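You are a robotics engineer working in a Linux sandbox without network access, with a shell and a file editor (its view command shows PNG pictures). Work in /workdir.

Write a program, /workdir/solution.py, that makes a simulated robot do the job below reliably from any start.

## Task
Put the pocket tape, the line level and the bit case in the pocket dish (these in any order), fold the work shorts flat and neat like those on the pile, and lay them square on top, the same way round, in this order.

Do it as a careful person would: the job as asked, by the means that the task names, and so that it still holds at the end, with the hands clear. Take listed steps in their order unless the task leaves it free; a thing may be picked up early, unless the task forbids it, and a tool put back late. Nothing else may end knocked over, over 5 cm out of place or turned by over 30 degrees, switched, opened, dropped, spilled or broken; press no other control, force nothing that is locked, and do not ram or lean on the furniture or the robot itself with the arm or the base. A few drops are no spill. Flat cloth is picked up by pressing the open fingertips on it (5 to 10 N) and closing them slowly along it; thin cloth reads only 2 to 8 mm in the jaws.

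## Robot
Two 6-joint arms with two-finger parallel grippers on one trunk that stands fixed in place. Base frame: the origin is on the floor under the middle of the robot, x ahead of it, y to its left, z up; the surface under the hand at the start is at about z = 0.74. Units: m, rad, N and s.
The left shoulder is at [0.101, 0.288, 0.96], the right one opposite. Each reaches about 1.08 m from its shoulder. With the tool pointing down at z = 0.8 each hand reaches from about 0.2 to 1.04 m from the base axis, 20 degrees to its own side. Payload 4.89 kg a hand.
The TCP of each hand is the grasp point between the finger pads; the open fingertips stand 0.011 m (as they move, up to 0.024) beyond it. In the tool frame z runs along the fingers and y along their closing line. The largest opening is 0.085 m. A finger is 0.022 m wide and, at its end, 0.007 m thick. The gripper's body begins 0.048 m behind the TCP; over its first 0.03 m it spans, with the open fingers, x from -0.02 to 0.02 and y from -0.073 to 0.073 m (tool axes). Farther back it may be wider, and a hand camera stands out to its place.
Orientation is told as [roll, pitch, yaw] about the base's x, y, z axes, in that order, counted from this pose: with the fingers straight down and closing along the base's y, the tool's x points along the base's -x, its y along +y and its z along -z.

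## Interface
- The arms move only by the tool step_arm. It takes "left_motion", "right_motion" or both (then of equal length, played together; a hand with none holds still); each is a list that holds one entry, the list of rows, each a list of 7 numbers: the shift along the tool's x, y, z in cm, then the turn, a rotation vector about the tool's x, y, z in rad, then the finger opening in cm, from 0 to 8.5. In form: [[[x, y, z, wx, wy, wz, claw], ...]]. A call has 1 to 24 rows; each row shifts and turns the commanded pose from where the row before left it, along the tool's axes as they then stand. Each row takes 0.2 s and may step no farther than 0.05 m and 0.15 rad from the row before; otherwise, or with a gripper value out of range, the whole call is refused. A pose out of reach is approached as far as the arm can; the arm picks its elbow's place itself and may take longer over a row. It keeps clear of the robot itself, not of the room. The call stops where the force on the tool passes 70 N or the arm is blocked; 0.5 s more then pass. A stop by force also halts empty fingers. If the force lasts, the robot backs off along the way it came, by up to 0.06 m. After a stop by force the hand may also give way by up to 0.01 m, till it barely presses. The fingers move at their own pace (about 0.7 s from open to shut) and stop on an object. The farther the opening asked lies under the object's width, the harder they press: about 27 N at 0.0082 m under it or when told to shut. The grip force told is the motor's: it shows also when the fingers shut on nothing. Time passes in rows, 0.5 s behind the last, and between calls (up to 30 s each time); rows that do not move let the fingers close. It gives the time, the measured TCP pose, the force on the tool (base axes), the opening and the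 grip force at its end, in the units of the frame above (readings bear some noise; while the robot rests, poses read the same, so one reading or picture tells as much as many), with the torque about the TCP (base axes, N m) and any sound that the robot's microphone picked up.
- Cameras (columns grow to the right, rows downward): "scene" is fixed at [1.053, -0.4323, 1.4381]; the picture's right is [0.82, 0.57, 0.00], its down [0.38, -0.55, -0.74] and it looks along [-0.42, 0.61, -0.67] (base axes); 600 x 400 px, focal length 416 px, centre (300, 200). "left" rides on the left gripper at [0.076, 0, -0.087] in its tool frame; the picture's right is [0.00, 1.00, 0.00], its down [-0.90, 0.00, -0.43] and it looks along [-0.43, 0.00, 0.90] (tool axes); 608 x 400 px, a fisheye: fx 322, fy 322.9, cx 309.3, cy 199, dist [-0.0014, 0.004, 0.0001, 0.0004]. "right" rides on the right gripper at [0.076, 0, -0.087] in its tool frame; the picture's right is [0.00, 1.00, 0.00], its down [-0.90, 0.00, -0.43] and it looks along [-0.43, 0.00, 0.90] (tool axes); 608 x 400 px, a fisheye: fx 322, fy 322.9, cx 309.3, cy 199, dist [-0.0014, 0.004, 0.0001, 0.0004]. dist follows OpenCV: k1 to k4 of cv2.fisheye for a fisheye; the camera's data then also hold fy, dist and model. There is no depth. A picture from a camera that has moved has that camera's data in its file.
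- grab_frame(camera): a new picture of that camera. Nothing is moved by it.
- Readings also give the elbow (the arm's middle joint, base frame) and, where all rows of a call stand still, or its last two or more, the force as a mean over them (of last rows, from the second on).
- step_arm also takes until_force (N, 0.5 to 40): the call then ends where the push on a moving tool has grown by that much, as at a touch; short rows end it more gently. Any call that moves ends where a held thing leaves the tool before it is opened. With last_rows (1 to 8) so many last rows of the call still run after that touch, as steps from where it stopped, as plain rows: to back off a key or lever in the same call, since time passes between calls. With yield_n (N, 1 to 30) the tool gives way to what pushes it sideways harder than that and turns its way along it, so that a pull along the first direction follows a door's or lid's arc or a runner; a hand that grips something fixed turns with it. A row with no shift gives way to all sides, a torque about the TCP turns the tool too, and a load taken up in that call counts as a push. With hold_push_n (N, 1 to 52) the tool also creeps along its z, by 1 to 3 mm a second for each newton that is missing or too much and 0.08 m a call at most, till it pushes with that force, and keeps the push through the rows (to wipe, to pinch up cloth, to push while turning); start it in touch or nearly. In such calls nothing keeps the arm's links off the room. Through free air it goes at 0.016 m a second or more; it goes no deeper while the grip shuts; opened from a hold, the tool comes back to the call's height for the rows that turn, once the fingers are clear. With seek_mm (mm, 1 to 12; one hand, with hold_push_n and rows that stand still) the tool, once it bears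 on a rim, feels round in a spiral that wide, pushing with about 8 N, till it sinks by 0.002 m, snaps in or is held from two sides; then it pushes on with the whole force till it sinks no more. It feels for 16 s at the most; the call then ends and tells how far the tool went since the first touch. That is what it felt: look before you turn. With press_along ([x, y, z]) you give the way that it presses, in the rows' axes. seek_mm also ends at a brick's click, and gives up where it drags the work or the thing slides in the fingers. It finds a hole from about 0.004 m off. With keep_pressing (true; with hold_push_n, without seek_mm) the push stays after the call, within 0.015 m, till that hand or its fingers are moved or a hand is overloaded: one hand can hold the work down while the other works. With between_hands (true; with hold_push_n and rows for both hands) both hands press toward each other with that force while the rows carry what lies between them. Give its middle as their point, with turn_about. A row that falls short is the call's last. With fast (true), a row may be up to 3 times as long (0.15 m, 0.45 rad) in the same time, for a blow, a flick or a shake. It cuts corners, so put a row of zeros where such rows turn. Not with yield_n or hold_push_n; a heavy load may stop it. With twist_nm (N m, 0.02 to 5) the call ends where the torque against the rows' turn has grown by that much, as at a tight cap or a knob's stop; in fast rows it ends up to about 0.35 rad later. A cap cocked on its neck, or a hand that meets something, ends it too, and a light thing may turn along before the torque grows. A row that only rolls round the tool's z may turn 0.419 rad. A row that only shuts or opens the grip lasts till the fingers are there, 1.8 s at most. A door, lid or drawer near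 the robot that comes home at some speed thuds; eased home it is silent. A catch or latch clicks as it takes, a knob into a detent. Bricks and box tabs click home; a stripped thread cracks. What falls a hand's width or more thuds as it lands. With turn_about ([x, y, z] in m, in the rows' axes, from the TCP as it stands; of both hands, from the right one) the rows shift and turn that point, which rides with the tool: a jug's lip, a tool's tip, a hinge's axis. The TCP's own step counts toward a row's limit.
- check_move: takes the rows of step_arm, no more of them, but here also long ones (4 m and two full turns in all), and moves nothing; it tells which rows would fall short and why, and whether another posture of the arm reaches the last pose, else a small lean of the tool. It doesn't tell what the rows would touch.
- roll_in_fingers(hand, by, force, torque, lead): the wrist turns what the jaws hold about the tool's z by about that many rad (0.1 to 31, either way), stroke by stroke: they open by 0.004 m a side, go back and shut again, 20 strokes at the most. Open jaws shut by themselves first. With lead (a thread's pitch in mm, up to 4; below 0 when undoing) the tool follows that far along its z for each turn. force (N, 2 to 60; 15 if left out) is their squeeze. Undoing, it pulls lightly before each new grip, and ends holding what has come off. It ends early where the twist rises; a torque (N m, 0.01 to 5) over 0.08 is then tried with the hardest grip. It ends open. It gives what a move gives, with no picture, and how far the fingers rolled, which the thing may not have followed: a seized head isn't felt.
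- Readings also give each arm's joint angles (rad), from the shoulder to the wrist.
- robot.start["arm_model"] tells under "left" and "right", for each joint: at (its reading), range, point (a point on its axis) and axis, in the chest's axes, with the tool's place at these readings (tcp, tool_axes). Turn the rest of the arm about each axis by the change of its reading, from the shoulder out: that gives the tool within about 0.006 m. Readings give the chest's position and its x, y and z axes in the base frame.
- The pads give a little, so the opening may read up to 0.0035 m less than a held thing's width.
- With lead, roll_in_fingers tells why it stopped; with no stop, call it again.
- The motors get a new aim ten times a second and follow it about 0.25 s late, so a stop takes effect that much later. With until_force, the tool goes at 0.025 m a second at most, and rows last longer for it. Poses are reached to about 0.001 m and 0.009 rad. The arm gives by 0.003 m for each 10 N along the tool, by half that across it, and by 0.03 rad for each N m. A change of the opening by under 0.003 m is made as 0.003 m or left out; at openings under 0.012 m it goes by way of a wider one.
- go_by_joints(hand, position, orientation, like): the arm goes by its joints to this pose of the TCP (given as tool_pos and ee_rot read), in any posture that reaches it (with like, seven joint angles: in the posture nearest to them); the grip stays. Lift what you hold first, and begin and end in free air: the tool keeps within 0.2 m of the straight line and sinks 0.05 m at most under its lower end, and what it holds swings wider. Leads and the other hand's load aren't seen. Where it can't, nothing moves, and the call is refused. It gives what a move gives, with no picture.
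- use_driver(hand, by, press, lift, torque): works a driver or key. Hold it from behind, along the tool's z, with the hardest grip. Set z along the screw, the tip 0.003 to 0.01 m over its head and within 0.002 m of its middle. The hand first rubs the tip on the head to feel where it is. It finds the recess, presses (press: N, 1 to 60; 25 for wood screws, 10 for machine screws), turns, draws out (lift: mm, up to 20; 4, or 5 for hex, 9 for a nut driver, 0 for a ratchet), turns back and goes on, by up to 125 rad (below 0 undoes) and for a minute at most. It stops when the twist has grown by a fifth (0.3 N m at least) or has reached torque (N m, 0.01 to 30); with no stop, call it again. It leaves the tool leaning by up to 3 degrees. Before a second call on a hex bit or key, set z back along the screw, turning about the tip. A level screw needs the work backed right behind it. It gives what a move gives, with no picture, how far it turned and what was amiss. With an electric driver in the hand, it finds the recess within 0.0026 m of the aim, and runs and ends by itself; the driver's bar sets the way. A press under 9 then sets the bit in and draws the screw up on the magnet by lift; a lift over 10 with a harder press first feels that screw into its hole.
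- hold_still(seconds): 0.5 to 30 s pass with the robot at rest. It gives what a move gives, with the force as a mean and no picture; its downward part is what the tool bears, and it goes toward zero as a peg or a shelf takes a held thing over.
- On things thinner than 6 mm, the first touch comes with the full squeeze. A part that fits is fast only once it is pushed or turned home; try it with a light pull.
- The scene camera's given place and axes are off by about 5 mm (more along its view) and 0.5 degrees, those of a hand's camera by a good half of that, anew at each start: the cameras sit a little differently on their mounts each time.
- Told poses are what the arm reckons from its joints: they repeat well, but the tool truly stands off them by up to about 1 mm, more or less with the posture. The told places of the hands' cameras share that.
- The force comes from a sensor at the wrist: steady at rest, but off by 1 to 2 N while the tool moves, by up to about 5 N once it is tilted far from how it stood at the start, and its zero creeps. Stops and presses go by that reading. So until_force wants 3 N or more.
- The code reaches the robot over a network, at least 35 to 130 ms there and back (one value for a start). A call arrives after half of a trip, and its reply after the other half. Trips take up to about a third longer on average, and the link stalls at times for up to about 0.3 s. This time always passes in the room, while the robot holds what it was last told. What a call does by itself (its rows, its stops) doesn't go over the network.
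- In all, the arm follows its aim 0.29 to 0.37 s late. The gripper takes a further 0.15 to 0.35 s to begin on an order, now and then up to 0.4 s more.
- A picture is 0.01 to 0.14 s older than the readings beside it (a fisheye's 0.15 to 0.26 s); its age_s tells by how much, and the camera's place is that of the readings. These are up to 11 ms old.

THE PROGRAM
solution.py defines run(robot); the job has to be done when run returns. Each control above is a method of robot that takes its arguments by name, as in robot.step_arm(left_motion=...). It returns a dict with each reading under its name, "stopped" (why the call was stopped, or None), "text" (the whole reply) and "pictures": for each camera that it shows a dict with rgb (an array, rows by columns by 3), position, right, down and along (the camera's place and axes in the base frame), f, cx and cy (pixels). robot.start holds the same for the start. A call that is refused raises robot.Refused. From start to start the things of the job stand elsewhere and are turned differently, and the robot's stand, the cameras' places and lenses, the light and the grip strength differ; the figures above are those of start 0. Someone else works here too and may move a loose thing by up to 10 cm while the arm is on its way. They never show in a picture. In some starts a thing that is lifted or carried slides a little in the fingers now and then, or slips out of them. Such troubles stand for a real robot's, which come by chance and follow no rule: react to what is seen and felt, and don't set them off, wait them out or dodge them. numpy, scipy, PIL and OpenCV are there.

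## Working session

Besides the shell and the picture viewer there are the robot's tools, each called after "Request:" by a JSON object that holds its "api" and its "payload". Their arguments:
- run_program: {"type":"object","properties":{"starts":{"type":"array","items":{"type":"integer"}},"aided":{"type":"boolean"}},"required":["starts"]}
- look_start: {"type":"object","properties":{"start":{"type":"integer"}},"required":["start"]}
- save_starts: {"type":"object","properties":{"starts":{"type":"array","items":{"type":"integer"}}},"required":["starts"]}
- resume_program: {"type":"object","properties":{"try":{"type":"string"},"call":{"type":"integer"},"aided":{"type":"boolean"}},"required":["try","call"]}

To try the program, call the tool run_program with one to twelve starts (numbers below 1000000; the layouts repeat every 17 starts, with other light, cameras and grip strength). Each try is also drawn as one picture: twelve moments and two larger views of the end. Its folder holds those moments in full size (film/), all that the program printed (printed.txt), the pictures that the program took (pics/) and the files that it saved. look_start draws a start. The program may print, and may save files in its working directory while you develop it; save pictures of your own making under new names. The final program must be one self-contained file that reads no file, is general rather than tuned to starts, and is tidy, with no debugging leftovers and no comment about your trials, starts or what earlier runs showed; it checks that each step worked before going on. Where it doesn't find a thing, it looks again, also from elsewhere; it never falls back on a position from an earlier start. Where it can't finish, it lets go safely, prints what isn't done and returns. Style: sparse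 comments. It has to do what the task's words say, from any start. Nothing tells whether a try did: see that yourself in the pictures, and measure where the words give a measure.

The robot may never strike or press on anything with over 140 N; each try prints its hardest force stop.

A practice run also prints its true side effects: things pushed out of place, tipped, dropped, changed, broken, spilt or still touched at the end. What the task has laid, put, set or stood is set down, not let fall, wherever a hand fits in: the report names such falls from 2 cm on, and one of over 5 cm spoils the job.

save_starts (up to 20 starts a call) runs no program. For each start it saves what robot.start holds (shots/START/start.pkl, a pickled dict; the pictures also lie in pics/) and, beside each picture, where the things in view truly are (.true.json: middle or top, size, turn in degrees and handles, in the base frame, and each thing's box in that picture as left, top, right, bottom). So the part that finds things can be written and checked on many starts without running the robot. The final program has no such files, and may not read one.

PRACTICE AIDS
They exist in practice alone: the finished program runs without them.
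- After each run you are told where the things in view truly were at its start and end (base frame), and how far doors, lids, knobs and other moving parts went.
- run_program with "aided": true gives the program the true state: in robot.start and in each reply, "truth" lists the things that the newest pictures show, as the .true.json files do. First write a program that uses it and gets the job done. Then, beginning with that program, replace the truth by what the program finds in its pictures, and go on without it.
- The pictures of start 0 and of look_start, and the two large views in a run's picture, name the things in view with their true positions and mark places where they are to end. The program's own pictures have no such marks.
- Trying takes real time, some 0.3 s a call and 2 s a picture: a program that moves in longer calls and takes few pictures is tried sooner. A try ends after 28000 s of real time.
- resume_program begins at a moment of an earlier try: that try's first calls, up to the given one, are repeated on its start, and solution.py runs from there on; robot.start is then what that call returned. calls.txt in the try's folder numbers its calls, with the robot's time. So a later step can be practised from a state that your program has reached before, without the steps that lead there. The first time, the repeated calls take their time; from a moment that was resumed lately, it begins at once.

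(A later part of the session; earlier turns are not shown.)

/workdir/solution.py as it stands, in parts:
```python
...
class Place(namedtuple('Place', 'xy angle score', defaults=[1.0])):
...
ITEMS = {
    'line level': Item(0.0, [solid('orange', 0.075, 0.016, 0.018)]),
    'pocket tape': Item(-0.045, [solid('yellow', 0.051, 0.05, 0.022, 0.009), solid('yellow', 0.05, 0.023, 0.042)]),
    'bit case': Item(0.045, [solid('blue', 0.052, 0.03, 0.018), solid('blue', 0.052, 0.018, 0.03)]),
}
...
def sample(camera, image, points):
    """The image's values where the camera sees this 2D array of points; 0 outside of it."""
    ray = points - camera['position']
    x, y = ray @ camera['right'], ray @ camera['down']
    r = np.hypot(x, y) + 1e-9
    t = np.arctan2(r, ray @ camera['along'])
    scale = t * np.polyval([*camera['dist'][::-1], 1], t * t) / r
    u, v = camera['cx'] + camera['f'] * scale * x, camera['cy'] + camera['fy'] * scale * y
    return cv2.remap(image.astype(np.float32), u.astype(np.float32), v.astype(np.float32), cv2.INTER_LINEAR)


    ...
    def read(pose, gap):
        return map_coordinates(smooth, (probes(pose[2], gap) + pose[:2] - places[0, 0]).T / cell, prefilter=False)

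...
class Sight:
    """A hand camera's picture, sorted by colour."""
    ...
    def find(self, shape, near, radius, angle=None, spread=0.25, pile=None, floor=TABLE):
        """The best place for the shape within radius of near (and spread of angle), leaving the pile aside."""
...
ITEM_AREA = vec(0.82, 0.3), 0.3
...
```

```bash
cd /workdir; md5sum solution.py final_034.py runs/035_start95/solution.py
sed -i 's/^    dishes.append.*/    dishes.append(np.ascontiguousarray(s.sample(L["rgb"],D.spread(g).transpose(1,0,2),.76).astype(np.uint8)[40:-40,::-1,::-1]))/' final_check.py; python3 final_check.py 035
```

```text
d8af66fabb0b2bb91436f360bf35715d  solution.py
d8af66fabb0b2bb91436f360bf35715d  final_034.py
d8af66fabb0b2bb91436f360bf35715d  runs/035_start95/solution.py
85 pile seen off by [ 3. -1.] near far right left [ -1   0 -10   6] size -1 -4
86 pile seen off by [0. 2.] near far right left [-3  4  8 -6] size 1 2
87 pile seen off by [-4.  1.] near far right left [  8  -5 -14   8] size 3 -6
88 pile seen off by [-1. -2.] near far right left [-1 -1 -4 -8] size -2 -11
89 pile seen off by [-1. -1.] near far right left [ 7  7 -8 -1] size 14 -8
90 pile seen off by [3. 1.] near far right left [ 1  1 -5 -5] size 2 -9
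91 pile seen off by [3. 3.] near far right left [ 5  1  5 -3] size 6 2
92 pile seen off by [-1. -0.] near far right left [10 -3 -8  1] size 7 -7
93 pile seen off by [-2.  1.] near far right left [-1  5 -3  6] size 4 3
94 pile seen off by [-4. -1.] near far right left [  0  -4 -14  -2] size -4 -15
95 pile seen off by [-1.  0.] near far right left [ 2 -2  4  1] size 0 4
1042 pile seen off by [3. 2.] near far right left [0 1 2 4] size 1 5
mean [ 2.2  0.3 -3.8  0.1] sd [4.  3.5 6.6 4.5] max [10.  7.  8.  8.] min [ -3.  -5. -14.  -8.]
```

View /workdir/v/a.png

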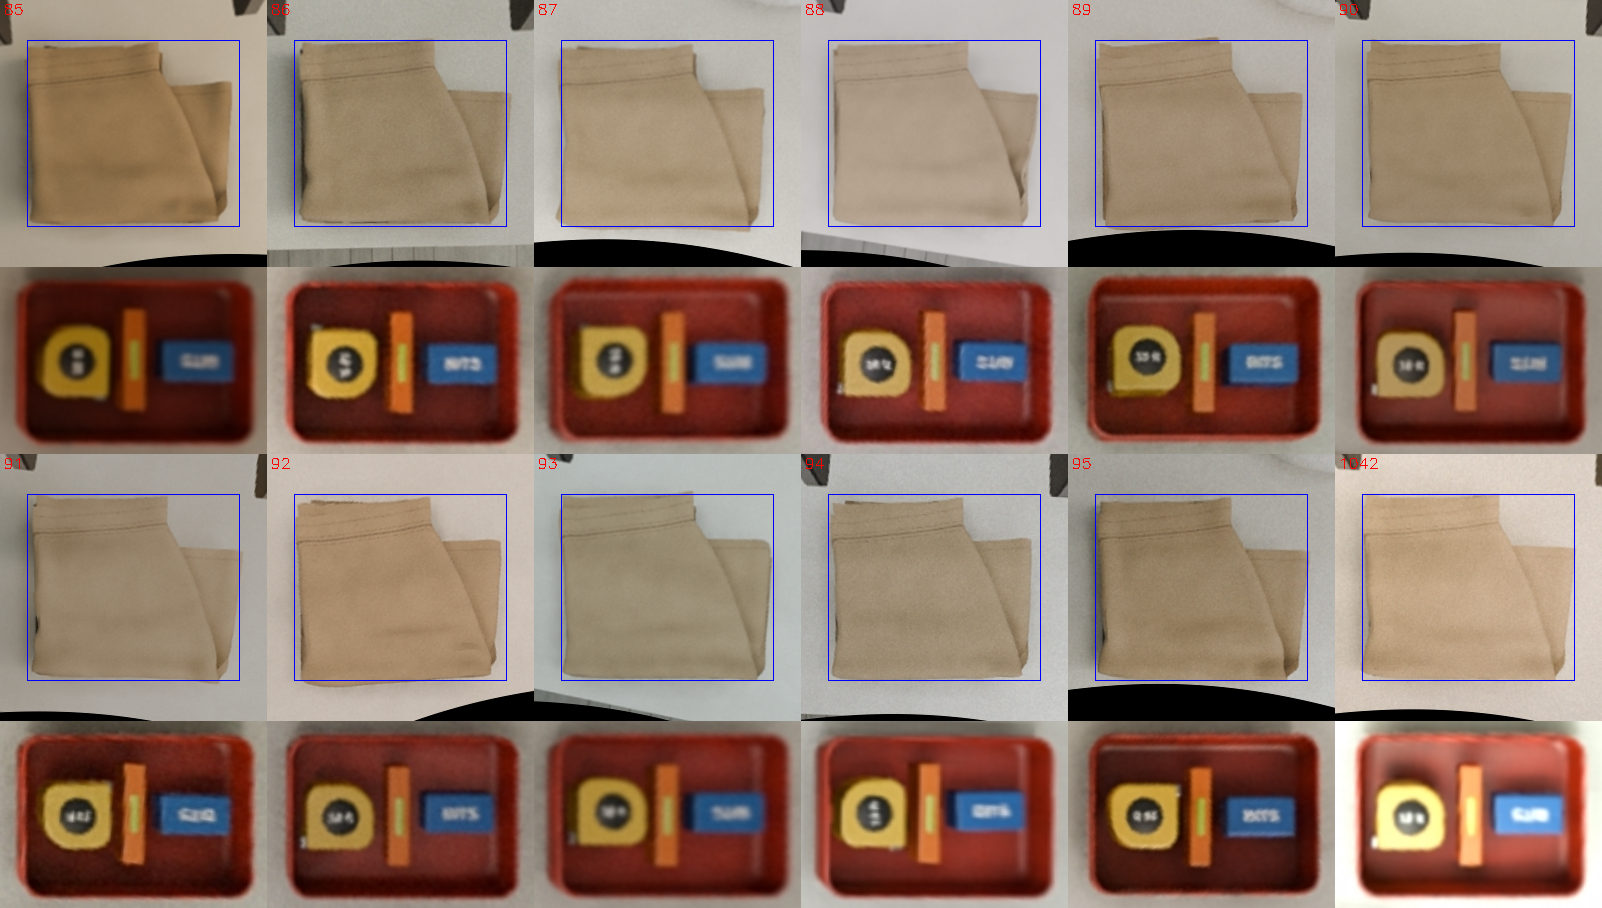

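```bash
cd /workdir; python3 - <<'E'
import json,glob
exec(open('solution.py').read())
def load(p):
    c={k:(np.array(v) if isinstance(v,list) else v) for k,v in json.load(open(p[:-3]+'json')).items()};c['rgb']=cv2.imread(p)[:,:,::-1].copy();return c
for d,name in (('034_start73','bit case'),('034_start76','bit case'),('034_start76','line level'),('034_start79','bit case'),('034_start80','bit case'),('035_start95','line level')):
    out=[]
    for p in sorted(glob.glob(f'runs/{d}/pics/*_left.png'))[1:]:
        c=load(p)
        if c['position'][1]>.09 and c['position'][2]>1.1 and abs(c['right'][1])>.99:
            f=Sight(c).find(ITEMS[name].shapes[0],*ITEM_AREA);out.append(f.xy)
    print(d,name,'shift between surveys, cm:',(100*np.linalg.norm(np.diff(out,axis=0),axis=1)).round(1))
E
cat runs/03[45]_start*/printed.txt | sort | uniq -c; grep -cE "truth|pickle|open\(" solution.py; md5sum solution.py
```

```text
034_start73 bit case shift between surveys, cm: [ 0.   0.   8.7 23.8]
034_start76 bit case shift between surveys, cm: [ 0.   0.   0.   6.5 27.2]
034_start76 line level shift between surveys, cm: [ 0.1 19.4  0.2  0.   0. ]
034_start79 bit case shift between surveys, cm: [ 0.   0.1  7.3 27.9]
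034_start80 bit case shift between surveys, cm: [ 0.1  0.   7.  32.6]
035_start95 line level shift between surveys, cm: [ 7.8 16.7  0.1  0.1]
     24 Done.
      4 Once more with the bit case: the fingers missed it
      1 Once more with the line level: stopped in row 2 (left hand): the held thing left the tool; the commanded pose is now the measured one
      1 Once more with the line level: the fingers missed it
0
d8af66fabb0b2bb91436f360bf35715d  solution.py
```

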